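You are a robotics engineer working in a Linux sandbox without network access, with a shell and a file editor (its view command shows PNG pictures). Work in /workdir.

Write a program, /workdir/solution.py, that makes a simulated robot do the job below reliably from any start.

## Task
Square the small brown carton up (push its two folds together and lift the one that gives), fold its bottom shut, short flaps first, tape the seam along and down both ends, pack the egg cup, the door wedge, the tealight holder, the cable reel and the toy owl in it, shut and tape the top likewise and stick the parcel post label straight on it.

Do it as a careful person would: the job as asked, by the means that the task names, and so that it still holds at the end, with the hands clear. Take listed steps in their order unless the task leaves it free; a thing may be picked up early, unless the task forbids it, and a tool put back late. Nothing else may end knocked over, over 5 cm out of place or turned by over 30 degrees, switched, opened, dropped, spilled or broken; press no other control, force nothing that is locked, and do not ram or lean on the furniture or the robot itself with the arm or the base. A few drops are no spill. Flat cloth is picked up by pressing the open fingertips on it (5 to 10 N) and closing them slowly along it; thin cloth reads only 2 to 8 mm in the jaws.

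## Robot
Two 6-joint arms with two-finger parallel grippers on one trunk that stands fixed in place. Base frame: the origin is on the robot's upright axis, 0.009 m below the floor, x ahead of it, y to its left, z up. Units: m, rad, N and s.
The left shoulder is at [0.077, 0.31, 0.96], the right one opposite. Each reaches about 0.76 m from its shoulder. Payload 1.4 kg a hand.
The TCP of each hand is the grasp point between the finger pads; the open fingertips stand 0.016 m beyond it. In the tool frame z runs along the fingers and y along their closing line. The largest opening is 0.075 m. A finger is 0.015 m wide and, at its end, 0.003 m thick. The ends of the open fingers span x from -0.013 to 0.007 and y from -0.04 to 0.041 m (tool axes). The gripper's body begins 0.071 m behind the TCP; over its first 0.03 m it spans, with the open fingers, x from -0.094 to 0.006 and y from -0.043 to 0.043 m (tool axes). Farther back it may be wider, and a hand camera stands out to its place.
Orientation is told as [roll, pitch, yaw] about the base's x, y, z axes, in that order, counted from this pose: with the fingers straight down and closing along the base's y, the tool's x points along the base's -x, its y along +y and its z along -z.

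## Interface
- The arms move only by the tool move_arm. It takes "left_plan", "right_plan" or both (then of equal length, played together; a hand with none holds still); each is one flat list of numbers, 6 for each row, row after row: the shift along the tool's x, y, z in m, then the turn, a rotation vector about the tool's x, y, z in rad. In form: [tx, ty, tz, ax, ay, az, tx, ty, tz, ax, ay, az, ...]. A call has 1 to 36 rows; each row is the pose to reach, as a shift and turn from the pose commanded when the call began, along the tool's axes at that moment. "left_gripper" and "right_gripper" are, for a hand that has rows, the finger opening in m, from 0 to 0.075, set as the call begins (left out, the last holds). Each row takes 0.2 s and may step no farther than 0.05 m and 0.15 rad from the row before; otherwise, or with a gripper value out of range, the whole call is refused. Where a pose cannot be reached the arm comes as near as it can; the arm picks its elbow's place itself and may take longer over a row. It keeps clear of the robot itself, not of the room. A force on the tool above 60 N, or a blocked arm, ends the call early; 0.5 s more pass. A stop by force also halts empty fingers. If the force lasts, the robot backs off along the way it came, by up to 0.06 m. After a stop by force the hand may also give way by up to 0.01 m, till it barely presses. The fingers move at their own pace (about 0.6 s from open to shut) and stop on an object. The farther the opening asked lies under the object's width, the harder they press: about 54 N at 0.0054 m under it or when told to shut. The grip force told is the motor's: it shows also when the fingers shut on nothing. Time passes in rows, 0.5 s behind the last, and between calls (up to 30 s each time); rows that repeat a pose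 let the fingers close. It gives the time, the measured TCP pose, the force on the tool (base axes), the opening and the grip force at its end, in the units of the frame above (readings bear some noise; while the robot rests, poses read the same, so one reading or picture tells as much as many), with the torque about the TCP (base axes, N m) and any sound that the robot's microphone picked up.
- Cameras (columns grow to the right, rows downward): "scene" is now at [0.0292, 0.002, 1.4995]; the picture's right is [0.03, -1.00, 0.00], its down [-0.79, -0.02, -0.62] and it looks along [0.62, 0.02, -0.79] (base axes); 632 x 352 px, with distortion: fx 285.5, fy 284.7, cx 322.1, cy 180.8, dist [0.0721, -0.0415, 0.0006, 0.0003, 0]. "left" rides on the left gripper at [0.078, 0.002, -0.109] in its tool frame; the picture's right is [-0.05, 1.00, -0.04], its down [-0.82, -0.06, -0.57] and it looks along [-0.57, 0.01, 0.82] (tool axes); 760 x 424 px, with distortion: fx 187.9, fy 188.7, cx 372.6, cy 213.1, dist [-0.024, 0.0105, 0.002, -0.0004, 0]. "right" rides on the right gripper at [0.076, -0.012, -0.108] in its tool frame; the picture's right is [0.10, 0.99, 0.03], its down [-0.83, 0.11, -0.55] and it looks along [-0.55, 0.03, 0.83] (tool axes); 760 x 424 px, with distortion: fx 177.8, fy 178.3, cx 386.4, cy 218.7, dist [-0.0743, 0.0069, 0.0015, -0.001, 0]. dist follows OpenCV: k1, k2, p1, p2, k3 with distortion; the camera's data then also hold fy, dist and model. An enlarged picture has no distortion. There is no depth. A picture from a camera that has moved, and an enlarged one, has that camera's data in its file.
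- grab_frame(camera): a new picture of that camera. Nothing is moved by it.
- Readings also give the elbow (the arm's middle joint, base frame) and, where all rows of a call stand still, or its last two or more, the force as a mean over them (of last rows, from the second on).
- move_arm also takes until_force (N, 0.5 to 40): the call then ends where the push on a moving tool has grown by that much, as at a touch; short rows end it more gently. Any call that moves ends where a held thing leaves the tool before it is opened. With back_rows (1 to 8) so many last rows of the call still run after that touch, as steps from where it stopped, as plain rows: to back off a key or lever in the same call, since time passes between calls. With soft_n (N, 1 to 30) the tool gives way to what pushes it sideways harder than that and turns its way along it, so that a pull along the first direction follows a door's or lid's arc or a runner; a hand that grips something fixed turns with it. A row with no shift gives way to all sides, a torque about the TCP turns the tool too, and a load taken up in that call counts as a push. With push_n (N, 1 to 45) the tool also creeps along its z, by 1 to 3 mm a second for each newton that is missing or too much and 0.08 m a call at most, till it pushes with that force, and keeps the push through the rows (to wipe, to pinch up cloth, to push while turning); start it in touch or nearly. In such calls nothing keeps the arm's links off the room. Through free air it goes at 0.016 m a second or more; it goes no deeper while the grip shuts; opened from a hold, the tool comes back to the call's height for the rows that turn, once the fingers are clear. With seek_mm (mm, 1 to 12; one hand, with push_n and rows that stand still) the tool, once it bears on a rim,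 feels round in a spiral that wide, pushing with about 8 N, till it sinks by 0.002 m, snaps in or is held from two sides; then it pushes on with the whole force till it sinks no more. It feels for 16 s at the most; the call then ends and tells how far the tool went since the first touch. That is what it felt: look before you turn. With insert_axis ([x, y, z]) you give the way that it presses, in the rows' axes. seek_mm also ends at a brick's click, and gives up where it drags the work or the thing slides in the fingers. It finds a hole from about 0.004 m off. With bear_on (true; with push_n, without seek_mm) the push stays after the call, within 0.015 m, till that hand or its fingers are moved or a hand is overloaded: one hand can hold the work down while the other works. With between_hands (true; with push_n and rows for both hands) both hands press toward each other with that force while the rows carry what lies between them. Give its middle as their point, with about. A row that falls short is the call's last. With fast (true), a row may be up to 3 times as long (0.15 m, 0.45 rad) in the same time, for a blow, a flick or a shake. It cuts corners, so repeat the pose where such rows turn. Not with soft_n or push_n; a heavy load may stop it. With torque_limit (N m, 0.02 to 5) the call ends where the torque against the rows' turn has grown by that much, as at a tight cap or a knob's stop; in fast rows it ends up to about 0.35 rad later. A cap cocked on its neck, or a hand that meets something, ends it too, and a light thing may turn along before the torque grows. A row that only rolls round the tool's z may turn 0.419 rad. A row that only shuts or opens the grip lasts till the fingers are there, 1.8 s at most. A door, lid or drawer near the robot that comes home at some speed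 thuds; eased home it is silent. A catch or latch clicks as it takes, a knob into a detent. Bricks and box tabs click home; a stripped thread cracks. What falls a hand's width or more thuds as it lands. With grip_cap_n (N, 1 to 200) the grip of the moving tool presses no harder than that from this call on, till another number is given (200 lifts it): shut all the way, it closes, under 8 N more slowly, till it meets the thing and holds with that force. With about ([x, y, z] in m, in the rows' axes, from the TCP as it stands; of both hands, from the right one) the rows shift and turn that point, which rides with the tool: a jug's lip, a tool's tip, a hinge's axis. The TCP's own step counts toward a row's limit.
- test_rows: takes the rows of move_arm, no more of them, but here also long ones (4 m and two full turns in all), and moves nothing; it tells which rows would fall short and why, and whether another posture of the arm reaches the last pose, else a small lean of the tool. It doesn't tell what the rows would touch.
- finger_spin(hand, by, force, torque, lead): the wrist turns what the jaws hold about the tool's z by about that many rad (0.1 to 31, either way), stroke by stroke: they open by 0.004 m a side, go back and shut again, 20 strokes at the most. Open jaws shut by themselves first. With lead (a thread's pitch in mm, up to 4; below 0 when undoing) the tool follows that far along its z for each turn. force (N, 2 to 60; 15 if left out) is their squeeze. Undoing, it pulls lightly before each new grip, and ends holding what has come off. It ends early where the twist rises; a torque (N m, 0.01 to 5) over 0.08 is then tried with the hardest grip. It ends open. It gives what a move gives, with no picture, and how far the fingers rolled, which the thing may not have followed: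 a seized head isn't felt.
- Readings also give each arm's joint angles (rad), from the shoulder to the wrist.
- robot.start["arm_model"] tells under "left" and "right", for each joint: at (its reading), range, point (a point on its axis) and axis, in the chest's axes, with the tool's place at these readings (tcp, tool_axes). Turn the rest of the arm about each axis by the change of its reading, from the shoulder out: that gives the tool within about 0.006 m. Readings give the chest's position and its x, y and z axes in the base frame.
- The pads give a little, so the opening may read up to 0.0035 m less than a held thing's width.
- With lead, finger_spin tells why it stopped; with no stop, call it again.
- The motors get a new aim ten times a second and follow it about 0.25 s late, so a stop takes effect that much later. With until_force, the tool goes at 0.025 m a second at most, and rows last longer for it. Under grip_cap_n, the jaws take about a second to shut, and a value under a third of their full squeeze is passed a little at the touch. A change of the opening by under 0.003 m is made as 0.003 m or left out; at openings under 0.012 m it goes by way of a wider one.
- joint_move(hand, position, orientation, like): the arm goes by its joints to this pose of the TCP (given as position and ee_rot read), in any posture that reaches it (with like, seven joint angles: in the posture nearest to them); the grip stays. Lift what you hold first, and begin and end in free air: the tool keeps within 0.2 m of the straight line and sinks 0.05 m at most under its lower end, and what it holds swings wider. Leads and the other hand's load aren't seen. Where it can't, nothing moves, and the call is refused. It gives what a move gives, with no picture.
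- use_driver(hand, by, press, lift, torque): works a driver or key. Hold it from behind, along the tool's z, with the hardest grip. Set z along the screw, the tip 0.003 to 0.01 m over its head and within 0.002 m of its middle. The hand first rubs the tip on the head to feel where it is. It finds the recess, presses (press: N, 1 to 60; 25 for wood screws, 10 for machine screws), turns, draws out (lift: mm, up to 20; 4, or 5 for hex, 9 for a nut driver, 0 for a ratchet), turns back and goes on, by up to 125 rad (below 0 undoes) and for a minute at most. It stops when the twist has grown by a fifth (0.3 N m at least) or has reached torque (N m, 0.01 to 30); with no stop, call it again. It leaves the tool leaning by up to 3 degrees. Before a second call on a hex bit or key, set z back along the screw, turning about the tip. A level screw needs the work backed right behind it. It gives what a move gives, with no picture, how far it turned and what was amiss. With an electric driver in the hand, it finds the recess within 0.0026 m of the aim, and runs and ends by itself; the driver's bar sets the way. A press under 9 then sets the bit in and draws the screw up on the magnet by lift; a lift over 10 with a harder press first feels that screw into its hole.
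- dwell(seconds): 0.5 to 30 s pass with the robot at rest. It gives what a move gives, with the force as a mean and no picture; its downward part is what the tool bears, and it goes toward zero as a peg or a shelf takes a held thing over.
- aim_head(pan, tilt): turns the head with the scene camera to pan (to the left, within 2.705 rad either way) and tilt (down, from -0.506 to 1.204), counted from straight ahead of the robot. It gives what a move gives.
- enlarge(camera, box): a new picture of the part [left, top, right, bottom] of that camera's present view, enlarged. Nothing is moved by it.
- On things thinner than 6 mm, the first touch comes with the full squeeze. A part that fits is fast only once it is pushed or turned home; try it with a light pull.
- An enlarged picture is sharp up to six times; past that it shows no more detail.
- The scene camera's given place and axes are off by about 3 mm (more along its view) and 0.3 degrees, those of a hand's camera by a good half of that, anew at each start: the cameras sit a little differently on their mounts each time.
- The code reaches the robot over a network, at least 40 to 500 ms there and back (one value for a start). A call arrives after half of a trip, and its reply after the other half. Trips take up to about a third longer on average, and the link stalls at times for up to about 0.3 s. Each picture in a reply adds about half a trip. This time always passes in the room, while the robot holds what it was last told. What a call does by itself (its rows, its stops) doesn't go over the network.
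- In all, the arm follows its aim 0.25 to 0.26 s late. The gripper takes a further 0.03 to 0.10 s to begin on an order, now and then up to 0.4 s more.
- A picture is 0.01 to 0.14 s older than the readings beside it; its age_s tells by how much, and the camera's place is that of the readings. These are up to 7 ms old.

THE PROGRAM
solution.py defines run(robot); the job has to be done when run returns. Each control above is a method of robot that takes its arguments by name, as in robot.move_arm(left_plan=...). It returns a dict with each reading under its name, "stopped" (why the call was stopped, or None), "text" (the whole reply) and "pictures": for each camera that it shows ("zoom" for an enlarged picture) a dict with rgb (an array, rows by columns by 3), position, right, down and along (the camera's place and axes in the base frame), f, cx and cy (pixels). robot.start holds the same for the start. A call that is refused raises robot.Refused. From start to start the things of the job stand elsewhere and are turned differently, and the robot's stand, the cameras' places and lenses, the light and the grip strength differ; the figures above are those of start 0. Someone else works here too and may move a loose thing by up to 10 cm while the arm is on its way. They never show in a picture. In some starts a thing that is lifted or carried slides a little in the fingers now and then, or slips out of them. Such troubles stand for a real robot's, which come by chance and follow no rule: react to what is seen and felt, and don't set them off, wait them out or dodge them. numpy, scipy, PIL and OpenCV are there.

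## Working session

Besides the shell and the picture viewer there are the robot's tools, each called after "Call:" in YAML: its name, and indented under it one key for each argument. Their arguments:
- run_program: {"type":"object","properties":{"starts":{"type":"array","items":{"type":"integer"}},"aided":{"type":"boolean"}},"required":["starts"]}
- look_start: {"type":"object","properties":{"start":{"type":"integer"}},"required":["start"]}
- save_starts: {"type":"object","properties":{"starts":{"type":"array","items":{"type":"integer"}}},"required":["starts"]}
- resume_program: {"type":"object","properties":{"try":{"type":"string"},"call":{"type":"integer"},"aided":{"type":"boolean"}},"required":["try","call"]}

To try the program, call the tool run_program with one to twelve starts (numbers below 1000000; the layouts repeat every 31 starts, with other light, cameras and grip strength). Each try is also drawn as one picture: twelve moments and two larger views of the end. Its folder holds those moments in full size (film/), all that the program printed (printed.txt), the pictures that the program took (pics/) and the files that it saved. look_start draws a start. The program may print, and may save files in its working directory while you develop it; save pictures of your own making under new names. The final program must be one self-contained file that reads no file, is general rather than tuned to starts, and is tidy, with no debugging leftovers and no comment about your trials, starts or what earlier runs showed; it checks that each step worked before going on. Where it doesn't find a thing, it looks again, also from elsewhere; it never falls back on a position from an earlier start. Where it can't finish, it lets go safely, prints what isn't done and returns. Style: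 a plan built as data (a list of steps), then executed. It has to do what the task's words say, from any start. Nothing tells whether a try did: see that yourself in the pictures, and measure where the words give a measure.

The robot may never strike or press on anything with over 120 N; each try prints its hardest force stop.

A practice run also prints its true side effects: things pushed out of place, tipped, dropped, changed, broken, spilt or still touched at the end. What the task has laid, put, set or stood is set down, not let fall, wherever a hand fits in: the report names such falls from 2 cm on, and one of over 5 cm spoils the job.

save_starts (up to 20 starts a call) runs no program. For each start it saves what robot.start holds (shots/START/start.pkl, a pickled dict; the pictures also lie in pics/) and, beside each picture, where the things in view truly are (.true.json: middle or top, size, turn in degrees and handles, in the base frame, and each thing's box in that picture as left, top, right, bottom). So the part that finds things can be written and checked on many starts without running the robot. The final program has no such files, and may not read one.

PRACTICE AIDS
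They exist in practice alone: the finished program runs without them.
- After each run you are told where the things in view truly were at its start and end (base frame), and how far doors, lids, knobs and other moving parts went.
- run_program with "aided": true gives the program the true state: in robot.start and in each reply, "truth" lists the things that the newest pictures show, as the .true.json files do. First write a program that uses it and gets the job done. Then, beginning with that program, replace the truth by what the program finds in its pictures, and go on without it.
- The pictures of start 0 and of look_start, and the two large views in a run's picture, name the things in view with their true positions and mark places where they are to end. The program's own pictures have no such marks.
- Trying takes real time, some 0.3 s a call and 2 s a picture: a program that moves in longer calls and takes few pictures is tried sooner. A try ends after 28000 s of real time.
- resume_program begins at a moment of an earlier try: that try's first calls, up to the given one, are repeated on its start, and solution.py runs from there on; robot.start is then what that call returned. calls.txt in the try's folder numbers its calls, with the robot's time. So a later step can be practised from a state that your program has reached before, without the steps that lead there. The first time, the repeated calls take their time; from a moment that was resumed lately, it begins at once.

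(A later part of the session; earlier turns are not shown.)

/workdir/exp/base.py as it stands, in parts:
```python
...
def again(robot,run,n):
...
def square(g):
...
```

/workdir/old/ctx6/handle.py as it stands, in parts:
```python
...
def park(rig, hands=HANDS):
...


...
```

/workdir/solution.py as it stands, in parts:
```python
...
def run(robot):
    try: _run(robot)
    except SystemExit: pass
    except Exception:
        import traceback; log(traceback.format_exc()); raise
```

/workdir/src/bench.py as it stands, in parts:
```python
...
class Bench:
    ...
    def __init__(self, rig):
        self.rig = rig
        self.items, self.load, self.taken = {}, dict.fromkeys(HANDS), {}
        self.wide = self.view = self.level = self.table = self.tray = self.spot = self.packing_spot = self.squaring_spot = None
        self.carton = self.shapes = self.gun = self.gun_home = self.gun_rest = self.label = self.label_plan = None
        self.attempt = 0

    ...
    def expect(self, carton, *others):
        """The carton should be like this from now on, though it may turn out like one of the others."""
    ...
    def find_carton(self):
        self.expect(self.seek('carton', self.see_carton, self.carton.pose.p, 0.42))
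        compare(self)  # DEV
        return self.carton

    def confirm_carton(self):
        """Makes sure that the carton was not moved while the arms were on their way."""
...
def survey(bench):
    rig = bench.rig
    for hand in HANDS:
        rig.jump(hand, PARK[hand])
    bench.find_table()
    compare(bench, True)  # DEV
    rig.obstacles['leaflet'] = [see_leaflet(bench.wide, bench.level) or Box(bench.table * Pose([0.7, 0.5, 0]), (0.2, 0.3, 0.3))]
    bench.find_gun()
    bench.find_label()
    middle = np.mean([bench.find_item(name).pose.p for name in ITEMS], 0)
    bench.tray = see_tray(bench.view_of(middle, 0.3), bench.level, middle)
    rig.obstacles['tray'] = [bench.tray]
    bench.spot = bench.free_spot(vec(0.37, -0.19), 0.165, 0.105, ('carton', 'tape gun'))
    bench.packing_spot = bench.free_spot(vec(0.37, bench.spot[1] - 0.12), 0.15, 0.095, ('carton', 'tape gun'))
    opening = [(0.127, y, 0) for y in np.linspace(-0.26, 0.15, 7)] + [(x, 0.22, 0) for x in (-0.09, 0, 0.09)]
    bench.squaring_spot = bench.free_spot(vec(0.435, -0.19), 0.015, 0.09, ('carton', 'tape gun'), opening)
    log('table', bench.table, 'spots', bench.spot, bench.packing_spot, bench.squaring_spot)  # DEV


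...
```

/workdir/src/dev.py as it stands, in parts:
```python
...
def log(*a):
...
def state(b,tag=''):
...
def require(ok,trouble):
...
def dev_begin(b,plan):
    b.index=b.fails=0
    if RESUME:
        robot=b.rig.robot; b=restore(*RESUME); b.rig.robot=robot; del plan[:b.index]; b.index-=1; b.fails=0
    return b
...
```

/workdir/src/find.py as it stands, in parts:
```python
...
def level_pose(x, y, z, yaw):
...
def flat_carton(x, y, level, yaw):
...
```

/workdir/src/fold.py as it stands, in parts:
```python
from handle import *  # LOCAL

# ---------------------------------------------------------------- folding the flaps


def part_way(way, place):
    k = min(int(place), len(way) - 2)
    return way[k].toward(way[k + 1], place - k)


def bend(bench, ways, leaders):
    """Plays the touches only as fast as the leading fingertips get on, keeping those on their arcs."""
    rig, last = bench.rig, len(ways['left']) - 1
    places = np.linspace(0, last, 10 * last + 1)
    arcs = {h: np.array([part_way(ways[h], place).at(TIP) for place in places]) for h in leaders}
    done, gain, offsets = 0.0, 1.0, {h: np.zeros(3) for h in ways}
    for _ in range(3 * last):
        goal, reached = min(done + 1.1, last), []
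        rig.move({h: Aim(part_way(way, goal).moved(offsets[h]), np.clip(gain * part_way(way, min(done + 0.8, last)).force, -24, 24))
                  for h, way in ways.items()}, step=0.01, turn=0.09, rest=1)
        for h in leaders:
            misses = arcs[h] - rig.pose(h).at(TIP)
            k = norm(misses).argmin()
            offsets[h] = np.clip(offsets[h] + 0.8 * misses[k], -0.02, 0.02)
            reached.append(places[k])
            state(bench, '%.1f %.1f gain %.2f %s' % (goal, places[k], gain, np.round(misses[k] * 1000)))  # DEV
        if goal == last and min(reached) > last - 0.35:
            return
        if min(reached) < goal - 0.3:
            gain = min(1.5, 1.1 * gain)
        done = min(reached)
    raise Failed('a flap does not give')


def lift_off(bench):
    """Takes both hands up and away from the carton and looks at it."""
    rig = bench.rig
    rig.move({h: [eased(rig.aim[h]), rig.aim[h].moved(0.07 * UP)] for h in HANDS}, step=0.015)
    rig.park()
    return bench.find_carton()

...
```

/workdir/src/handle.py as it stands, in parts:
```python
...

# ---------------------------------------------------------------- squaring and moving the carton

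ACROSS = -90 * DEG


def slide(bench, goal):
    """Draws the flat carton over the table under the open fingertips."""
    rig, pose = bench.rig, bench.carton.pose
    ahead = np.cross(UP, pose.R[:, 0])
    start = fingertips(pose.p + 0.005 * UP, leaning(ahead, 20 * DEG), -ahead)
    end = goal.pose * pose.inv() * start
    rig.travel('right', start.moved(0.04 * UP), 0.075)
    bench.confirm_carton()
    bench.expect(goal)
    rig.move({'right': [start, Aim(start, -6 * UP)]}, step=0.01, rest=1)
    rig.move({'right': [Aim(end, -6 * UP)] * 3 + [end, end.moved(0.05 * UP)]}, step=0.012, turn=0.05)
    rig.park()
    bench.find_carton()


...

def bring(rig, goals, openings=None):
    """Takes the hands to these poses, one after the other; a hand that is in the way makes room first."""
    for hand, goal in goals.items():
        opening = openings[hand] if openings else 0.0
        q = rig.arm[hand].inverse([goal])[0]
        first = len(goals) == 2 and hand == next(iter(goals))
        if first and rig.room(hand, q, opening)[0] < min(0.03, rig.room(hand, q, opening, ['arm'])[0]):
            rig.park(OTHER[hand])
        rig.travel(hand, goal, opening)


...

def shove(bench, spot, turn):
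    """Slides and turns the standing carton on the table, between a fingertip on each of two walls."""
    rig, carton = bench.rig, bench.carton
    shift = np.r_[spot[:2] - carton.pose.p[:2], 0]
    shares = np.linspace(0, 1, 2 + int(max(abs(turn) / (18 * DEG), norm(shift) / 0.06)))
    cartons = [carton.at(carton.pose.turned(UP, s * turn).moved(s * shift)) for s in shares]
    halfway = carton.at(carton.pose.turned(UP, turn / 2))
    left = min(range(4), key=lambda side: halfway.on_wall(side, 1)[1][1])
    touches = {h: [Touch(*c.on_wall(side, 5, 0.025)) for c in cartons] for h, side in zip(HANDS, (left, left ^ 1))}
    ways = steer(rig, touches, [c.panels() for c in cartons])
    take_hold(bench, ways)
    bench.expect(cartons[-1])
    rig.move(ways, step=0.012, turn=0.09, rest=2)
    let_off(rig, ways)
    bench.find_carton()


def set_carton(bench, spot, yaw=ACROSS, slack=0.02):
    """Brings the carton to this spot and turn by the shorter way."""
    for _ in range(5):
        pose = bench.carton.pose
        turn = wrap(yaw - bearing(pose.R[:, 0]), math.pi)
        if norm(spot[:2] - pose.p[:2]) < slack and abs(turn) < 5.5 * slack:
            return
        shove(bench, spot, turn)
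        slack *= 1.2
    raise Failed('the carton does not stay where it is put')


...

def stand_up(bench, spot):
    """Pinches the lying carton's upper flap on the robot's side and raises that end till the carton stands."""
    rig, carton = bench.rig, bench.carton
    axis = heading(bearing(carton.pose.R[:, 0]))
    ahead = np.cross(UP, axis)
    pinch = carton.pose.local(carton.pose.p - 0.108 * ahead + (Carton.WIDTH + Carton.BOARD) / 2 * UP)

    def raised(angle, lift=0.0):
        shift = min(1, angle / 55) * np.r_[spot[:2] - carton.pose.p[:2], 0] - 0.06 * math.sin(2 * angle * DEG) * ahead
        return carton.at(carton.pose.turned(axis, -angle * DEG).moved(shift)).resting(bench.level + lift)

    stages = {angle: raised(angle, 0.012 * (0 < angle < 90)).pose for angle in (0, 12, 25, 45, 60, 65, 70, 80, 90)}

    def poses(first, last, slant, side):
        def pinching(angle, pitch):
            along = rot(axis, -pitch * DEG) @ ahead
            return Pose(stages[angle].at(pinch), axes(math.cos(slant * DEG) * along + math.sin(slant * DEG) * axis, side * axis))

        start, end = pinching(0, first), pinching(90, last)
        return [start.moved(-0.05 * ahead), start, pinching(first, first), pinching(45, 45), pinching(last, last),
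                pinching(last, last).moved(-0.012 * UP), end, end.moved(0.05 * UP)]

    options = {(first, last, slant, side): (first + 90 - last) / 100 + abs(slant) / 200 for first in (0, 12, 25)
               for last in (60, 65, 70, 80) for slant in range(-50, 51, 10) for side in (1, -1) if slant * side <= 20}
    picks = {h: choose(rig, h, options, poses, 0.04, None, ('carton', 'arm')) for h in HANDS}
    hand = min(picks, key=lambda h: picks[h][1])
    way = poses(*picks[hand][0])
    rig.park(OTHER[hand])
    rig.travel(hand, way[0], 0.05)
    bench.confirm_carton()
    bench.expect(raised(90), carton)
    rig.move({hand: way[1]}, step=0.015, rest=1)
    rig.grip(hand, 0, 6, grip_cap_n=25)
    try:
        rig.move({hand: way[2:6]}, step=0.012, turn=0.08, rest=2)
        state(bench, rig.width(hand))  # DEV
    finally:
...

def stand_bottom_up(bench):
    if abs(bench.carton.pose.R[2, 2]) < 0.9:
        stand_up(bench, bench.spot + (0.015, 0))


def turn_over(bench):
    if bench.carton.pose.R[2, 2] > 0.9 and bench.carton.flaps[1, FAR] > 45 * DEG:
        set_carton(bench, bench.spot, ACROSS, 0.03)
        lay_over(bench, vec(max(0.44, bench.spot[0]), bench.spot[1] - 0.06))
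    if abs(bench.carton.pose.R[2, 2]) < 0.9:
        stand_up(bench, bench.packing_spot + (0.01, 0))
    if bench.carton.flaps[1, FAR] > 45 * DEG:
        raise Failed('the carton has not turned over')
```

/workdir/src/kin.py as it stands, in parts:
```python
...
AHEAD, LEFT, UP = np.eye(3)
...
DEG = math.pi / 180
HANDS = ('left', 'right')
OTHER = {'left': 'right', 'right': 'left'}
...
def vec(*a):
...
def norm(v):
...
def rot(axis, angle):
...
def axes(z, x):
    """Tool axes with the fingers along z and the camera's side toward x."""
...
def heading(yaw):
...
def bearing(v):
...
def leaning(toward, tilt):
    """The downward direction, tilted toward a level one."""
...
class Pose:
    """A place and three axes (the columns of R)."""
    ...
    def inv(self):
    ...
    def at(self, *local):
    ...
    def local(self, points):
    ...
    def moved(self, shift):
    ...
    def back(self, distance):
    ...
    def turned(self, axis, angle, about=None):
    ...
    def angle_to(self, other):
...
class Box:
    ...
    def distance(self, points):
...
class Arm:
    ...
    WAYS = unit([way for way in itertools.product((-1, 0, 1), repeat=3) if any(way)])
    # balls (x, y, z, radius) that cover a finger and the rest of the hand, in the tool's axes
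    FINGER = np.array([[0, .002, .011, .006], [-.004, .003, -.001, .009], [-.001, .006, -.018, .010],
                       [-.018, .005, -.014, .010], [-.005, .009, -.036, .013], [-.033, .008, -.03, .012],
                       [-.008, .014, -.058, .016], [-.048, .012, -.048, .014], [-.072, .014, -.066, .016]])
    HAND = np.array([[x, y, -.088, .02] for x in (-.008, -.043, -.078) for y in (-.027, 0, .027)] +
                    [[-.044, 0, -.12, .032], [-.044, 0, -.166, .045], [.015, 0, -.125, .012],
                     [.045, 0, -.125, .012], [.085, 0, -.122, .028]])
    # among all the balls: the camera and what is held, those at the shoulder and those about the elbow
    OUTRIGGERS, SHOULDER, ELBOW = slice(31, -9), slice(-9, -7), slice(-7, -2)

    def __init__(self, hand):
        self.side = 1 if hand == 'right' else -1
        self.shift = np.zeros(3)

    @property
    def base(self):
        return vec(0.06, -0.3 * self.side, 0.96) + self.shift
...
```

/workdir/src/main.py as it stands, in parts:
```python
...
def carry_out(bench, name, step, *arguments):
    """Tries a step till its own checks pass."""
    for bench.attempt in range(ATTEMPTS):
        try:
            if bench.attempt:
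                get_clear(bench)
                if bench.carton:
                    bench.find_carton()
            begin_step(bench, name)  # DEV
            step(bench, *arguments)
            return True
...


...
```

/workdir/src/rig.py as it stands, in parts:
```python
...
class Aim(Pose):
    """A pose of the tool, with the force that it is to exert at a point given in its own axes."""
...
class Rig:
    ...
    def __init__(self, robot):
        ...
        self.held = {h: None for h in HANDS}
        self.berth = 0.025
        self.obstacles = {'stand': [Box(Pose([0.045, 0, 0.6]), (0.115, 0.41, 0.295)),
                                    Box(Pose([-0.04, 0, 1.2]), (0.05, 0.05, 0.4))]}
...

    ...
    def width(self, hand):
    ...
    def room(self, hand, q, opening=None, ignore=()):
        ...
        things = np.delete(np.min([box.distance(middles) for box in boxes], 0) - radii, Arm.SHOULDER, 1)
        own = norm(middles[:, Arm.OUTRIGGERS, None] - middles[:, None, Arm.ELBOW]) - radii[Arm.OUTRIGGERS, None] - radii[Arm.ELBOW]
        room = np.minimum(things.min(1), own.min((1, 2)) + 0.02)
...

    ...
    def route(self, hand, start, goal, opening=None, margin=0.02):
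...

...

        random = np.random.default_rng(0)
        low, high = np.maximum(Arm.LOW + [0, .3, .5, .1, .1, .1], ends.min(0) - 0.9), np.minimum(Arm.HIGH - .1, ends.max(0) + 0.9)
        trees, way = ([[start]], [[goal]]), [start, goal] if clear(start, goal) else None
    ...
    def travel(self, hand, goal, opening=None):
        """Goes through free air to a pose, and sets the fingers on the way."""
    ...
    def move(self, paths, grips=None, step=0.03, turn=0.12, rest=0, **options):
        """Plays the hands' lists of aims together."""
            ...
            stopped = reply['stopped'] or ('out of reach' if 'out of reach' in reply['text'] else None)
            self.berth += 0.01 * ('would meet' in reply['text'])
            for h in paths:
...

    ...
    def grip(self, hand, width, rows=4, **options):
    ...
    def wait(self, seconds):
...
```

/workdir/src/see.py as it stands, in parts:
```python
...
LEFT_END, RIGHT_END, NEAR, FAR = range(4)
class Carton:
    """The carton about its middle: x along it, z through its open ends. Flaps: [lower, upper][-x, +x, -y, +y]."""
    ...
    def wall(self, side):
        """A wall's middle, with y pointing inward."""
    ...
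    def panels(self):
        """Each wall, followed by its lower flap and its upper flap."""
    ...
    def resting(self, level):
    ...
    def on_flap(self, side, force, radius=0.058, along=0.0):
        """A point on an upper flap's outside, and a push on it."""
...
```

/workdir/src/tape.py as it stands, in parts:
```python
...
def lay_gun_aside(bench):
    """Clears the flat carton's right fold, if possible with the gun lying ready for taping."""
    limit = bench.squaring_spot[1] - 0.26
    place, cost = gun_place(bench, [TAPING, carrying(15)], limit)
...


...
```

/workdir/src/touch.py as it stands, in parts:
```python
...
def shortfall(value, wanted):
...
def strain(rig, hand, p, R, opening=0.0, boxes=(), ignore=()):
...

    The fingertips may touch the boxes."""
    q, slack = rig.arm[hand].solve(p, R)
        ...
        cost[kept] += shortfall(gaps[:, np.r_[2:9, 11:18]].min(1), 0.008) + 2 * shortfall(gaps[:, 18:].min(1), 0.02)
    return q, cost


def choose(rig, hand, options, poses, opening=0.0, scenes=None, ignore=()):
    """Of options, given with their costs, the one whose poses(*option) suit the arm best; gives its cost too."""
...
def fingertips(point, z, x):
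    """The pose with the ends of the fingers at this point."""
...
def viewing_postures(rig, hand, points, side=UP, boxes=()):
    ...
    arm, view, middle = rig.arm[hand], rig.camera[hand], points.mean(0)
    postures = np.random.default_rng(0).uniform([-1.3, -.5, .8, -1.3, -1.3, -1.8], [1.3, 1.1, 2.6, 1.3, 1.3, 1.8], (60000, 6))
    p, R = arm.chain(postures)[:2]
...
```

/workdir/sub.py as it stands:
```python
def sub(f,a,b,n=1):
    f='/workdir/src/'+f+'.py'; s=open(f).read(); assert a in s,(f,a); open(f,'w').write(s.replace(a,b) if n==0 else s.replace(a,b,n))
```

```bash
cd /workdir && cp -r src old/ctx8 2>/dev/null; python3 - <<'E'
import re
from sub import sub
s=open('src/handle.py').read()
a=s.index('def slide(bench'); b=s.index('def bring(rig')
s=s[:a]+s[b:]
a=s.index('def stand_up(bench'); b=s.index('def stand_bottom_up')
s=s[:a]+'''def stand_up(bench, spot):
    """Pinches the lying carton's upper flap on the robot's side and raises that end till the carton stands."""
    carton = bench.carton
    axis = heading(bearing(carton.pose.R[:, 0]))
    ahead = np.cross(UP, axis)
    pinch = carton.pose.local(carton.pose.p - 0.108 * ahead + (Carton.WIDTH + Carton.BOARD) / 2 * UP)
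    shift = np.r_[vec(max(spot[0] - 0.02, 0.385), spot[1]) - carton.pose.p[:2], 0]

    def raised(angle, lift=0.0):
        pose = carton.pose.turned(axis, -angle * DEG).moved(min(1, angle / 55) * shift - 0.06 * math.sin(2 * angle * DEG) * ahead)
        return carton.at(pose).resting(bench.level + lift)

    stages = {angle: raised(angle, 0.012 * (0 < angle < 90)).pose for angle in (0, 12, 25, 45, 60, 65, 70, 80, 90)}

    def poses(first, last, slant, side):
        def pinching(angle, pitch):
            along = rot(axis, -pitch * DEG) @ ahead
            return Pose(stages[angle].at(pinch), axes(math.cos(slant * DEG) * along + math.sin(slant * DEG) * axis, side * axis))

        start, end = pinching(0, first), pinching(90, last).moved(0.02 * ahead)
        return [start.moved(-0.05 * ahead), start, pinching(first, first), pinching(45, 45), pinching(last, last),
                pinching(last, last).moved(-0.012 * UP), end, end.moved(0.05 * UP)]

    lead_by_flap(bench, {(first, last, slant, side): (first + 90 - last) / 100 + abs(slant) / 200
                         for first in (0, 12, 25) for last in (60, 65, 70, 80) for slant, side in PINCHES}, poses, raised(90))
    require(abs(bench.carton.pose.R[2, 2]) > 0.9, 'the carton does not stand')


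'''+s[b:]
s=s.replace('''def set_carton(bench''','''def lead_by_flap(bench, options, poses, result):
    """One hand leads the carton by a flap. Of poses(*option), the first leads to the pinch and the last two away from it."""
    rig = bench.rig
    picks = {h: choose(rig, h, options, poses, 0.04, None, ('carton', 'arm')) for h in HANDS}
    hand = min(picks, key=lambda h: picks[h][1])
    way = poses(*picks[hand][0])
    rig.park(OTHER[hand])
    rig.travel(hand, way[0], 0.05)
    bench.confirm_carton()
    bench.expect(result, bench.carton)
    rig.move({hand: way[1]}, step=0.015, rest=1)
    rig.grip(hand, 0, 6, grip_cap_n=25)
    try:
        rig.move({hand: way[2:-2]}, step=0.012, turn=0.08, rest=2)
        state(bench, rig.width(hand))  # DEV
    finally:
        rig.grip(hand, 0.05)
    rig.move({hand: way[-2]}, step=0.008, rest=2)
    rig.move({hand: way[-1]}, step=0.015)
    rig.park()
    bench.find_carton()


def draw(bench, spot, turn):
    """Slides and turns the carton by a flap; as long as both its ends are open, a squeeze would flatten it again."""
    carton = bench.carton
    goal = carton.at(carton.pose.turned(UP, turn).moved(np.r_[spot[:2] - carton.pose.p[:2], 0]))

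    def poses(slant, side):
        start, end = (Pose(c.on_flap(NEAR, 0)[0], axes(leaning(c.pose.R[:, 0], slant * DEG), side * c.pose.R[:, 0])) for c in (carton, goal))
        return [start.moved(0.055 * UP), start, end, end, end.moved(0.055 * UP)]

    lead_by_flap(bench, {(slant, side): abs(slant) / 100 for slant, side in PINCHES}, poses, goal)


def set_carton(bench''')
s=s.replace('''        shove(bench, spot, turn)
        slack *= 1.2''','''        (shove if bench.carton.flaps.max() > 70 * DEG else draw)(bench, spot, turn)
        slack *= 1.2''')
s=s.replace("stand_up(bench, bench.spot + (0.015, 0))","stand_up(bench, bench.spot)").replace("stand_up(bench, bench.packing_spot + (0.01, 0))","stand_up(bench, bench.packing_spot)")
s=s.replace("ACROSS = -90 * DEG\n","ACROSS = -90 * DEG\nPINCHES = [(slant, side) for slant in range(-50, 51, 10) for side in (1, -1) if slant * side <= 20]\n").replace("squaring and moving the carton","moving the carton")
open('src/handle.py','w').write(s)
open('src/square.py','w').write('''from handle import *  # LOCAL

# ---------------------------------------------------------------- squaring the carton up
# Poses here are told from the lying carton's left fold on the table, with x toward the right fold; angles are in degrees.

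FORK = 0.05


def left_fold(bench):
    carton = bench.carton
    return level_pose(*carton.wall(FAR).p[:2], bench.level, bearing(carton.pose.R[:, 0])) * Pose(-Carton.LENGTH / 2 * AHEAD)


def right_fold(angle):
    return Carton.LENGTH * AHEAD + Carton.WIDTH * leaning(AHEAD, (90 + angle) * DEG)


def lying(fold, angle):
    return Carton(flat_carton(*fold.at(right_fold(angle) / 2), bearing(fold.R[:, 0])).pose, angle * DEG).resting(fold.p[2])


def anvil(slant, tilt):
    """The left fingertips, on the table against the left fold."""
    way = heading(slant * DEG)
    return fingertips(vec(-0.003 - 0.007 * abs(way[1]), 0, 0.002), leaning(way, tilt * DEG), np.cross(way, UP))


def lifter(slant, tilt, angle=2):
    """The right fingertips against the right fold."""
    way = -heading(-slant * DEG)
    return fingertips(right_fold(angle) + (0.003 + angle * 5e-5) * AHEAD, leaning(way, (tilt + angle / 10) * DEG), np.cross(UP, way))


def fork(slant, angle):
    """The open right fingers astride the raised fold."""
    inward, half = leaning(-AHEAD, (90 - angle / 2) * DEG), angle / 2 * DEG
    point = right_fold(angle) + Carton.BOARD * UP + (FORK / 2 * math.cos(half) - Carton.BOARD) / math.sin(half) * inward
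    return fingertips(point, inward + math.tan(slant * DEG) * LEFT, -LEFT)


def squaring_place(bench):
    """Where the left fold should lie for both hands to have room and the carton to be stood up afterwards."""
    now, boxes = left_fold(bench), [box for name in ('feeder', 'tray', 'leaflet') for box in bench.rig.obstacles[name]]
    rim = [(u, v, 0.01) for u in np.linspace(0, 0.37, 9) for v in np.linspace(-0.127, 0.127, 6)]
    folds = [now] + [level_pose(x, y, bench.level, yaw * DEG) for x in np.arange(0.36, 0.56, 0.02)
                     for y in np.arange(-0.26, 0.05, 0.02) for yaw in (-96, -88, -80, -72)]

    def unfit(fold):
        inset = bench.table.local(fold.at([(0, 0, 0), (0.37, 0, 0)]))
        room = min(box.distance(fold.at(rim)).min() for box in boxes)
        return (5 * shortfall(room, 0.025) + 3 * shortfall(inset[:, 0].min(), 0.1) + 4 * shortfall(inset[1, 1] - 0.25, 0.17)
                + 3 * shortfall(fold.at(0.11, 0, 0)[0] - 0.36, 0.07) + 3 * shortfall(0.62 - fold.at(0.37, 0, 0)[0], 0.12)
                + abs(bearing(fold.R[:, 0]) - ACROSS) + norm(fold.p - now.p) + 0.25 * (fold is not now))

    options = {(k, slant, 38): cost + slant / 100 for k, cost in enumerate(map(unfit, folds)) for slant in (0, 15)}
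    best, _ = choose(bench.rig, 'left', options, lambda k, *o: [folds[k] * anvil(*o).moved(x * AHEAD) for x in (-0.015, 0.015)],
                     0, None, ('carton', 'arm', 'table'))
    return folds[best[0]]


def touch_folds(bench, fold, poses):
    """Sets the fingertips down beside the folds; at the flat carton, they then slide in along the table."""
    rig, inward = bench.rig, {'left': 0.012 * AHEAD, 'right': -0.012 * AHEAD}
    beside, against = ({h: fold * poses[h].moved(way * inward[h]) for h in HANDS} for way in (-1, 1))
    bring(rig, {h: beside[h].moved(0.04 * UP) for h in HANDS}, {'left': 0.0, 'right': 0.01})
    bench.confirm_carton()
    flat = bench.carton.corner < 10 * DEG
    rig.move({h: [beside[h]] + flat * [Aim(beside[h], -2.2 * UP), Aim(against[h], -2.2 * UP)] for h in HANDS}, step=0.008, rest=1)
    return beside


def slide(bench, goal):
    """Slides the flat carton over the table between the fingertips."""
    rig, fold, poses = bench.rig, left_fold(bench), {}
    for hand, pose in zip(HANDS, (anvil, lifter)):
        options = {(slant, tilt): abs(slant) / 100 + abs(tilt - 30) / 100 for slant in range(-30, 61, 10) for tilt in range(10, 46, 5)}
        poses[hand] = pose(*choose(rig, hand, options, lambda *o: [end * pose(*o).moved(x * AHEAD) for end in (fold, goal) for x in (-0.012, 0.012)],
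                                   0.01, None, ('carton', 'arm', 'table'))[0])
    beside, carried = touch_folds(bench, fold, poses), goal * fold.inv()
    bench.expect(lying(goal, 2))
    rig.move({h: Aim(carried * rig.aim[h], -2.2 * UP) for h in HANDS}, step=0.008, turn=0.04, rest=2)
    rig.move({h: [carried * beside[h], carried * beside[h].moved(0.05 * UP)] for h in HANDS}, step=0.012)
    rig.park()
    bench.find_carton()


def square_up(bench):
    """Pushes the folds together, lifts the right one, and holds the walls bent past square so that they stay square."""
    rig, goal, ignore = bench.rig, bench.squaring_place, ('carton', 'arm', 'table')
    for slack in (0.012, 0.025):
        fold = left_fold(bench)
        if bench.carton.corner < 10 * DEG and (norm(fold.p - goal.p) > slack or fold.angle_to(goal) > 7 * slack):
            slide(bench, goal)
    fold, corner = left_fold(bench), bench.carton.corner / DEG
    along = fold.R[:, 0]
    left, _ = choose(rig, 'left', {(slant, tilt): slant / 100 + abs(tilt - 40) / 40 for slant in range(0, 41, 5) for tilt in (30, 35, 40, 45, 50)},
                     lambda *o: [fold * anvil(*o).moved(-0.012 * AHEAD), fold * anvil(*o)], 0, [lying(fold, 92).panels(), ()], ignore)
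    right, _ = choose(rig, 'right', {(slant, 35): abs(slant) / 100 for slant in range(-30, 61, 10)},
                      lambda *o: [fold * lifter(*o).moved(0.012 * AHEAD)] + [fold * lifter(*o, angle) for angle in (45, 85)], 0.01, None, ignore)
    (slant,), _ = choose(rig, 'right', {(slant,): slant / 50 for slant in range(0, 31, 5)},
                         lambda slant: [fold * fork(slant, angle) for angle in (90, 135)], FORK, None, ignore)
    stop = fold * anvil(*left)

    def play(lefts, rights):
        rig.move({'left': lefts, 'right': rights}, step=0.01, rest=2)
        state(bench, [np.round((rig.pose(h).p - rig.aim[h].p) * 1000) for h in HANDS])  # DEV
        require(max(norm(rig.pose(h).p - rig.aim[h].p) for h in HANDS) < 0.03, 'a fingertip has slipped off its fold')

    def push(*stages):
        play([Aim(stop, 0.8 * force * along - (9 if angle < 60 else 4) * UP) for angle, force in stages],
             [Aim(fold * lifter(*right, angle), -force * along) for angle, force in stages])

    def bearing_down(*stages):
        return [Aim(fold * fork(slant, angle), -across * along - down * UP) for angle, across, down in stages]

    touch_folds(bench, fold, {'left': anvil(*left), 'right': lifter(*right, corner)})
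    bench.expect(lying(fold, 92), bench.carton, lying(fold, 25), lying(fold, 55))
    if corner < 10:
        play(Aim(stop, 6 * along - 9 * UP), Aim(fold * lifter(*right), -7 * along - 3 * UP))
        push((6, 10), (10, 13), (12, 17 + 2 * bench.attempt))
        push((20, 13), (30, 9))
        push((40, 6), (50, 4), (60, 3))
    push(*[(angle, 2.5) for angle in np.linspace(corner if corner >= 10 else 60, 86, 5)])
    rig.grip('right', FORK, 2)
    play([rig.aim['left']] * 2 + [stop.back(0.09), stop.back(0.09).moved(-0.08 * along)],
         bearing_down((90, 2.5, 1), (99, 2, 10), (108, 0, 10), (116, 0, 8)))
    play(rig.aim['left'], bearing_down((123, 0, 7), (130, 0, 6), (137, 0, 6)))
    rig.wait(90)
    state(bench, 'held')  # DEV
    rig.move({'right': bearing_down((125, 0, 4), (112, 0, 2), (100, 0, 0)) + [fold * fork(slant, 95).back(0.06)]}, step=0.01)
    rig.park()
    require(abs(bench.find_carton().corner / DEG - 94) < 8 + 2 * bench.attempt, 'the carton is not square')
''')
sub('fold','from handle import','from square import')
sub('tape',"limit = bench.squaring_spot[1] - 0.26","bench.squaring_place = squaring_place(bench)\n    log('squaring', left_fold(bench), bench.squaring_place)  # DEV\n    limit = min(fold.at(right_fold(0))[1] for fold in (left_fold(bench), bench.squaring_place))")
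sub('bench',"self.squaring_spot = None","self.squaring_place = None")
s=open('src/bench.py').read()
s=re.sub(r"    opening = \[\(0.127.*\n.*squaring_spot = .*\n","",s).replace(", bench.squaring_spot)",")").replace("self.carton.pose.p, 0.42","self.carton.pose.p, 0.47")
open('src/bench.py','w').write(s)
sub('kin',"those at the shoulder and those about the elbow\n    OUTRIGGERS, SHOULDER, ELBOW = slice(31, -9), slice(-9, -7), slice(-7, -2)","those at the shoulder and those from there to past the elbow\n    OUTRIGGERS, SHOULDER, UPPER = slice(31, -9), slice(-9, -7), slice(-9, -2)")
sub('rig','Arm.ELBOW','Arm.UPPER',0)
sub('rig',"        self.berth = 0.025\n","        self.berth, self.whim, self.random = 0.025, 0.0, np.random.default_rng(0)\n")
sub('rig',"random = np.random.default_rng(0)\n        low","random = self.random\n        low")
sub('rig',"self.berth += 0.01 * ('would meet' in reply['text'])","self.berth += 0.01 * ('would meet' in reply['text'] and 'body' not in reply['text'])")
sub('touch',"np.random.default_rng(0).uniform","rig.random.uniform")
sub('touch',"    return q, cost\n","    return q, cost + rig.whim * rig.random.random(len(q))\n")
sub('touch',"The fingertips may touch the boxes.","The fingertips may touch the boxes. The rig's whim makes a repeated attempt choose differently.")
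sub('main',"        try:\n            if bench.attempt:","        bench.rig.whim = 0.15 * bench.attempt\n        try:\n            if bench.attempt:")
s=open('mk').read().replace("['handle','fold'","['handle','square','fold'").replace("except SystemExit: pass","except SystemExit: robot.aim_head(pan=2.6,tilt=-.5)")
open('mk','w').write(s)
sub('dev',"b.index-=1; b.fails=0","b.index-=1; b.fails=0; b.rig.__dict__.setdefault('random',np.random.default_rng(0))")
E
grep -h -o 'would meet [a-z ]*.[a-z ]*' runs/*/log.txt | sort | uniq -c
./mk STOP=9 FAILS=3 && sed -i 's/\^table|^label plan/^squaring|^label plan/' dry && time ./dry $(seq 0 30)
```

```text
      2 would meet the other arm; short by 
      4 would meet the robot's body
KeyError: "local variable ''self'' is not defined"
 choose squaring_place l [303, 15, 38] 1.56 [0.2 0.2]
 squaring [0.50 -0.03 0.74 98.0] [0.44 -0.04 0.74 | -180.0 0.0 100.0]
 choose gun_place r [0.48, -0.5, -90.0] 14.64 [7.1 1.6 8.7 3.5]
 choose gun_place r [0.42, -0.52, -42.0] 3.11 [0.5 0. ]
 choose move_gun r [45, 0] 22.52 [16.6 19.4 0.7 0. ]
 choose slide l [60, 30] 1.35 [0.7 0.2 0.2 0.3]
 choose slide r [50, 40] 12.80 [9.9 8.8 3.7 7.8]
 choose square_up r [60, 35] 4.61 [3.6 0. 0. ]
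 choose lead_by_flap l [25, 70, 50, -1] 1075.76 [ 0. 0. 0. 0. 1. 0.7 1000. 1000. ]
 choose gun_place r [0.5, -0.54, -90.0] 15.95 [11.1 11.5 10.2 10.5]
 choose move_gun r [45, 0] 9.32 [0.7 0. 7.1 7.8]
 lay the tape gun: XXXXX the right arm finds no free way call 101
 choose gun_place r [0.5, -0.54, -90.0] 16.12 [11.2 11.6 10.3 10.5]
 choose move_gun r [45, 0] 9.45 [0.7 0.1 7.1 7.9]
 lay the tape gun: XXXXX the right arm finds no free way call 116
 choose gun_place r [0.5, -0.54, -90.0] 16.11 [11.1 11.6 10.5 10.8]
 choose move_gun r [45, 0] 9.47 [0.7 0.1 7.2 7.9]
 lay the tape gun: XXXXX the right arm finds no free way call 130
KeyError: "local variable ''self'' is not defined"
 squaring [0.43 -0.14 0.73 100.0] [0.44 -0.18 0.73 | 180.0 0.0 92.0]
 choose gun_place r [0.44, -0.64, -106.0] 6.12 [0.8 0.8 0.6 0.9]
 choose move_gun r [45, -24] 9.30 [6.5 5.1 0.4 0. ]
 choose lead_by_flap l [25, 60, 50, -1] 1038.38 [ 1.2 0. 0. 0. 0. 0. 1. 1000. ]
 choose lead_by_flap r [25, 80, -20, -1] 1038.00 [1000. 0.8 0.1 0. 0. 0. 0. 0.5]
 choose lead_by_flap l [50, -1] 1.61 [0.4 0. 0. 0. 1. ]
KeyError: "local variable ''self'' is not defined"
 squaring [0.38 0.01 0.73 112.2] [0.44 0.02 0.73 | 180.0 0.0 92.0]
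 choose lead_by_flap l [25, 65, 50, -1] 1.97 [1.1 0. 0. 0. 0. 0. 0.1 1. ]
KeyError: "local variable ''self'' is not defined"
 squaring [0.40 0.04 0.74 85.0] [0.42 0.04 0.74 | 180.0 0.0 92.0]
 choose lead_by_flap l [25, 65, 50, -1] 3.06 [2.2 0. 0. 0. 0. 0. 0.1 1.1]
 choose lead_by_flap r [25, 70, 20, 1] 1.77 [1.1 0. 0. 0. 0.2 0. 0. 0.5]
KeyError: "local variable ''self'' is not defined"
 squaring [0.39 -0.09 0.74 89.0] [0.44 -0.10 0.74 | 180.0 0.0 92.0]
 choose square_up r [30, 35] 1.14 [0.8 0. 0. ]
 choose lead_by_flap l [25, 60, 50, -1] 1.52 [0.7 0. 0. 0. 0. 0. 0. 0.4]
KeyError: "local variable ''self'' is not defined"
 squaring [0.45 0.03 0.74 105.0] [0.46 0.02 0.74 | 180.0 0.0 92.0]
 choose lead_by_flap l [25, 60, 50, -1] 1038.34 [ 0. 0. 0. 0. 0. 0. 1.1 1000. ]
 choose lead_by_flap l [50, -1] 1.75 [0.5 0. 0. 0. 1.1]
 choose lead_by_flap r [-20, -1] 1.02 [0.7 0. 0. 0. 0.7]
KeyError: "local variable ''self'' is not defined"
 squaring [0.45 -0.03 0.74 72.0] [0.46 -0.10 0.74 | 180.0 0.0 92.0]
 choose slide l [20, 20] 1.14 [0.8 0.1 0. 0.2]
 choose lead_by_flap l [25, 60, 50, -1] 1.30 [0. 0. 0. 0. 0. 0. 0. 0.5]
KeyError: "local variable ''self'' is not defined"
 squaring [0.46 -0.09 0.73 60.4] [0.42 -0.10 0.73 | 180.0 0.0 92.0]
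 choose square_up r [20, 35] 1.01 [0.7 0. 0. ]
 choose lead_by_flap l [25, 65, 50, -1] 5.44 [4.5 0.1 0. 0. 0. 0. 0.1 0.8]
 choose lead_by_flap r [25, 70, 20, 1] 2.42 [1.8 0.1 0. 0. 0.1 0. 0. 0.3]
KeyError: "local variable ''self'' is not defined"
 squaring [0.45 -0.09 0.74 91.0] [0.44 -0.12 0.74 | 180.0 0.0 92.0]
 choose lead_by_flap l [25, 60, 50, -1] 1.40 [0.2 0. 0. 0. 0. 0. 0. 0.6]
KeyError: "local variable ''self'' is not defined"
 choose squaring_place l [64, 15, 38] 10.49 [0. 0.4]
 squaring [0.35 -0.16 0.73 103.0] [0.36 0.04 0.73 | 180.0 0.0 108.0]
 choose gun_place r [0.5, -0.52, -130.0] 36.35 [0. 0.2 0. 0. ]
 choose gun_place r [0.52, -0.54, -42.0] 25.34 [0. 0.]
 choose move_gun r [45, 0] 3.24 [2.6 0. 0.6 0. ]
 choose lead_by_flap l [25, 80, 50, -1] 1150.97 [ 8.5 1.5 0. 0. 1000. 1000. 1000. 1000. ]
 choose lead_by_flap r [25, 80, 10, 1] 8.80 [8.1 0.7 0. 0. 0. 0. 0. 0.1]
 choose gun_place r [0.5, -0.52, -130.0] 35.49 [0. 0.2 0. 0. ]
 choose lead_by_flap l [50, -1] 1180.54 [1000. 1000. 0.3 0.3 1000. ]
 choose lead_by_flap r [0, 1] 1.31 [1.1 0. 0. 0. 1.2]
 fold the long bottom: steer 24.9 l 4,4,4,4,4,4,4,2,1,1,1,1,1,2 r 1,1,1,1,1,1,1,1,2,1,1,2,2,1
 fold the long bottom: XXXXX the right arm finds no free way call 152
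 fold the long bottom: steer 25.7 l 5,5,5,5,5,4,5,2,1,2,2,2,1,3 r 1,1,1,1,1,2,1,2,2,1,1,1,0,1
 fold the long bottom: XXXXX the right arm finds no free way call 171
 fold the long bottom: steer 16.0 l 1,1,2,2,12,22,51 r 2,0,3,5,9,7,6
 fold the long bottom: steer 29.5 l 7,6,5,6,4,4,6,4,3,2,1,4,2,2 r 1,3,2,2,3,1,0,2,3,3,1,3,1,1
 fold the long bottom: XXXXX the right arm finds no free way call 190
KeyError: "local variable ''self'' is not defined"
 squaring [0.41 -0.16 0.73 75.4] [0.42 -0.14 0.73 | 180.0 0.0 92.0]
 choose lead_by_flap l [25, 65, 50, -1] 4.52 [3.6 0. 0. 0. 0. 0. 0.1 0.9]
 choose lead_by_flap r [25, 70, 20, 1] 2.45 [1.8 0.2 0. 0. 0.1 0. 0. 0.4]
KeyError: "local variable ''self'' is not defined"
 squaring [0.47 0.04 0.73 90.0] [0.48 0.02 0.73 | 180.0 0.0 92.0]
 choose square_up r [20, 35] 1.50 [1.2 0. 0. ]
 choose lead_by_flap l [25, 60, 50, -1] 1.83 [0.1 0. 0. 0. 0. 0. 0.1 1. ]
KeyError: "local variable ''self'' is not defined"
 squaring [0.48 -0.08 0.73 88.0] [0.44 -0.12 0.73 | 180.0 0.0 92.0]
 choose square_up r [40, 35] 1.24 [0.8 0. 0. ]
 choose lead_by_flap l [25, 60, 50, -1] 3.10 [2.2 0. 0. 0. 0. 0. 0. 0.7]
 choose lead_by_flap r [25, 70, 20, 1] 1.48 [0.9 0. 0. 0. 0. 0. 0. 0.3]
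KeyError: "local variable ''self'' is not defined"
 squaring [0.36 0.00 0.73 94.0] [0.42 -0.00 0.73 | 180.0 0.0 92.0]
 choose lead_by_flap l [25, 65, 50, -1] 5.29 [4.3 0.1 0. 0. 0. 0. 0.1 0.9]
 choose lead_by_flap r [25, 70, 20, 1] 2.39 [1.8 0.1 0. 0. 0.1 0. 0. 0.3]
KeyError: "local variable ''self'' is not defined"
 squaring [0.42 -0.19 0.73 110.5] [0.40 -0.20 0.73 | -180.0 0.0 100.0]
 choose gun_place r [0.36, -0.7, -122.0] 1.16 [0.3 0.3 0.1 0.4]
 choose slide r [60, 30] 1150.63 [1000. 1000. 0. 0.4]
 choose square_up r [60, 35] 1.29 [0.6 0. 0. ]
 choose lead_by_flap l [25, 70, 50, -1] 1038.39 [ 3.3 0.1 0. 0. 0.3 0.1 1.2 1000. ]
 choose lead_by_flap r [25, 80, -10, -1] 2.30 [1.8 0.5 0. 0. 0. 0. 0. 0.6]
 choose lead_by_flap l [50, -1] 1.13 [0.5 0. 0. 0. 0.6]
 choose lead_by_flap r [0, 1] 1.45 [1.3 0.1 0.1 0.1 1.3]
KeyError: "local variable ''self'' is not defined"
 squaring [0.35 -0.17 0.74 106.4] [0.42 -0.14 0.74 | 180.0 0.0 92.0]
 choose square_up r [40, 35] 1.24 [0.8 0. 0. ]
 choose lead_by_flap l [25, 60, 50, -1] 2.43 [1.5 0. 0. 0. 0. 0. 0. 0.7]
 choose lead_by_flap r [25, 70, 20, 1] 1.74 [1.1 0.2 0. 0. 0.2 0.1 0. 0.5]
KeyError: "local variable ''self'' is not defined"
 squaring [0.48 -0.11 0.74 101.0] [0.44 -0.12 0.74 | 180.0 0.0 92.0]
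 choose gun_place r [0.48, -0.58, -98.0] 5.76 [0.7 0.7 0.6 0.7]
 choose move_gun r [40, -8] 9.67 [7. 7.7 0. 0. ]
 choose slide r [60, 35] 1.69 [0.1 0.9 0. 0.6]
 choose lead_by_flap l [25, 65, 50, -1] 1038.31 [ 0.5 0. 0. 0. 0. 0. 1. 1000. ]
 lay the tape gun: XXXXX the right arm finds no free way call 100
 choose lead_by_flap l [50, -1] 1.00 [0.1 0. 0. 0. 0.5]
KeyError: "local variable ''self'' is not defined"
 squaring [0.44 0.03 0.74 90.0] [0.48 -0.00 0.74 | 180.0 0.0 92.0]
 choose slide l [0, 20] 4.98 [4.4 1.4 0. 0.2]
 choose lead_by_flap l [25, 60, 50, -1] 1.23 [0. 0. 0. 0. 0. 0. 0. 0.4]
KeyError: "local variable ''self'' is not defined"
 squaring [0.33 -0.06 0.74 116.5] [0.44 -0.06 0.74 | 180.0 0.0 92.0]
 choose square_up r [10, 35] 1.24 [1. 0.6 0. ]
 choose lead_by_flap l [25, 60, 50, -1] 1.32 [0.5 0. 0. 0. 0. 0. 0. 0.5]
KeyError: "local variable ''self'' is not defined"
 squaring [0.58 -0.08 0.73 76.9] [0.46 -0.08 0.73 | 180.0 0.0 92.0]
 choose gun_place r [0.48, -0.58, -98.0] 1.52 [0.7 0.7 0.2 0.6]
 choose slide l [60, 35] 2.79 [1.9 1. 0. 0. ]
 choose square_up r [30, 35] 1.60 [1.2 0. 0. ]
 choose lead_by_flap l [25, 70, 50, -1] 1075.73 [ 0.3 0. 0. 0. 0.4 0.2 1000. 1000. ]
 choose lead_by_flap l [50, -1] 1.81 [0.5 0. 0.1 0.1 1.2]
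KeyError: "local variable ''self'' is not defined"
 squaring [0.35 0.01 0.74 82.3] [0.44 -0.04 0.74 | 180.0 0.0 92.0]
 choose lead_by_flap l [25, 60, 50, -1] 1.30 [0.5 0. 0. 0. 0. 0. 0. 0.5]
KeyError: "local variable ''self'' is not defined"
 squaring [0.42 -0.04 0.73 105.0] [0.42 -0.04 0.73 | 180.0 0.0 92.0]
 choose gun_place r [0.38, -0.56, -106.0] 1.20 [1. 0.4 0. 0. ]
 choose move_gun r [45, 8] 8.17 [6.5 3.6 0.3 0. ]
 choose slide r [60, 10] 5.02 [0.2 3.9 0. 0. ]
 choose square_up r [50, 35] 1.39 [0.8 0. 0. ]
 choose lead_by_flap l [25, 65, 50, -1] 4.48 [3.6 0. 0. 0. 0. 0. 0.1 0.9]
 choose lead_by_flap r [25, 70, 20, 1] 2.23 [1.6 0. 0. 0. 0.1 0. 0. 0.4]
KeyError: "local variable ''self'' is not defined"
 squaring [0.36 -0.06 0.73 105.0] [0.44 -0.12 0.73 | 180.0 0.0 92.0]
 choose square_up r [30, 35] 1.71 [1.3 0. 0. ]
 choose lead_by_flap l [25, 65, 50, -1] 3.45 [2.6 0. 0. 0. 0. 0. 0. 0.7]
 choose lead_by_flap r [25, 70, 20, 1] 1.77 [1.2 0. 0. 0. 0. 0. 0. 0.2]
KeyError: "local variable ''self'' is not defined"
 squaring [0.51 -0.10 0.73 90.0] [0.48 -0.06 0.73 | 180.0 0.0 92.0]
 choose lead_by_flap l [25, 60, 50, -1] 1.63 [0. 0. 0. 0. 0. 0. 0.1 0.8]
KeyError: "local variable ''self'' is not defined"
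 squaring [0.39 -0.03 0.74 92.6] [0.44 -0.10 0.74 | 180.0 0.0 92.0]
 choose lead_by_flap l [25, 60, 50, -1] 1.37 [0.5 0. 0. 0. 0. 0. 0. 0.4]
KeyError: "local variable ''self'' is not defined"
 squaring [0.52 -0.05 0.73 78.0] [0.48 -0.06 0.73 | 180.0 0.0 92.0]
 choose square_up r [30, 35] 1.52 [1.1 0. 0. ]
 choose lead_by_flap l [25, 70, 50, -1] 1075.73 [ 0. 0. 0. 0. 0.5 0.3 1000. 1000. ]
 choose lead_by_flap l [50, -1] 1060.55 [ 0.6 0. 0.1 0.1 1000. ]
KeyError: "local variable ''self'' is not defined"
 squaring [0.47 -0.11 0.74 98.1] [0.46 -0.10 0.74 | 180.0 0.0 92.0]
 choose slide r [60, 20] 1.00 [0. 0.3 0. 0.1]
 choose square_up r [40, 35] 1.22 [0.7 0. 0. ]
 choose lead_by_flap l [25, 65, 50, -1] 1038.30 [ 0. 0. 0. 0. 0. 0. 1.3 1000. ]
 choose lead_by_flap l [50, -1] 1.19 [0.2 0. 0. 0. 0.6]
KeyError: "local variable ''self'' is not defined"
 choose squaring_place l [241, 0, 38] 1.07 [0.3 0. ]
 squaring [0.43 -0.00 0.73 90.0] [0.42 -0.02 0.73 | 180.0 0.0 84.0]
 choose move_gun r [30, 8] 1.14 [0. 0.4 0. 0. ]
 choose lead_by_flap l [25, 60, 50, -1] 5.36 [4.4 0.2 0. 0. 0. 0. 0. 0.8]
 choose lead_by_flap r [25, 65, 20, 1] 4.28 [3.5 0.1 0. 0. 0.2 0.1 0. 0.2]
KeyError: "local variable ''self'' is not defined"
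 squaring [0.43 -0.05 0.74 86.0] [0.43 -0.05 0.74 | 180.0 0.0 86.0]
 choose lead_by_flap l [25, 60, 50, -1] 2.16 [1.3 0. 0. 0. 0. 0. 0.1 1.1]
 choose lead_by_flap r [25, 65, 20, 1] 1.06 [0.4 0. 0. 0. 0.3 0.1 0. 0.3]
KeyError: "local variable ''self'' is not defined"
 squaring [0.41 -0.15 0.73 90.0] [0.42 -0.22 0.73 | -180.0 0.0 100.0]
 choose gun_place r [0.38, -0.7, -122.0] 2.34 [0.2 0.2 0.3 0.9]
 choose slide l [50, 45] 1.14 [0. 0. 0.4 0.4]
 choose slide r [60, 30] 1075.66 [ 0. 0. 0.7 1000. ]
 choose square_up r [60, 35] 1100.61 [1000. 0.1 0. ]
 choose lead_by_flap l [25, 70, 50, -1] 3.80 [2.9 0.4 0. 0. 0. 0. 0.2 1.2]
 choose lead_by_flap r [-10, -1] 1.06 [0.9 0. 0. 0. 0.7]
KeyError: "local variable ''self'' is not defined"
 squaring [0.46 0.06 0.73 88.0] [0.46 0.06 0.73 | 180.0 0.0 88.0]
 choose lead_by_flap l [25, 65, 50, -1] 1038.29 [ 0.1 0. 0. 0. 0. 0. 0.9 1000. ]
real	4m26.618s
user	8m31.276s
sys	0m9.083s
```

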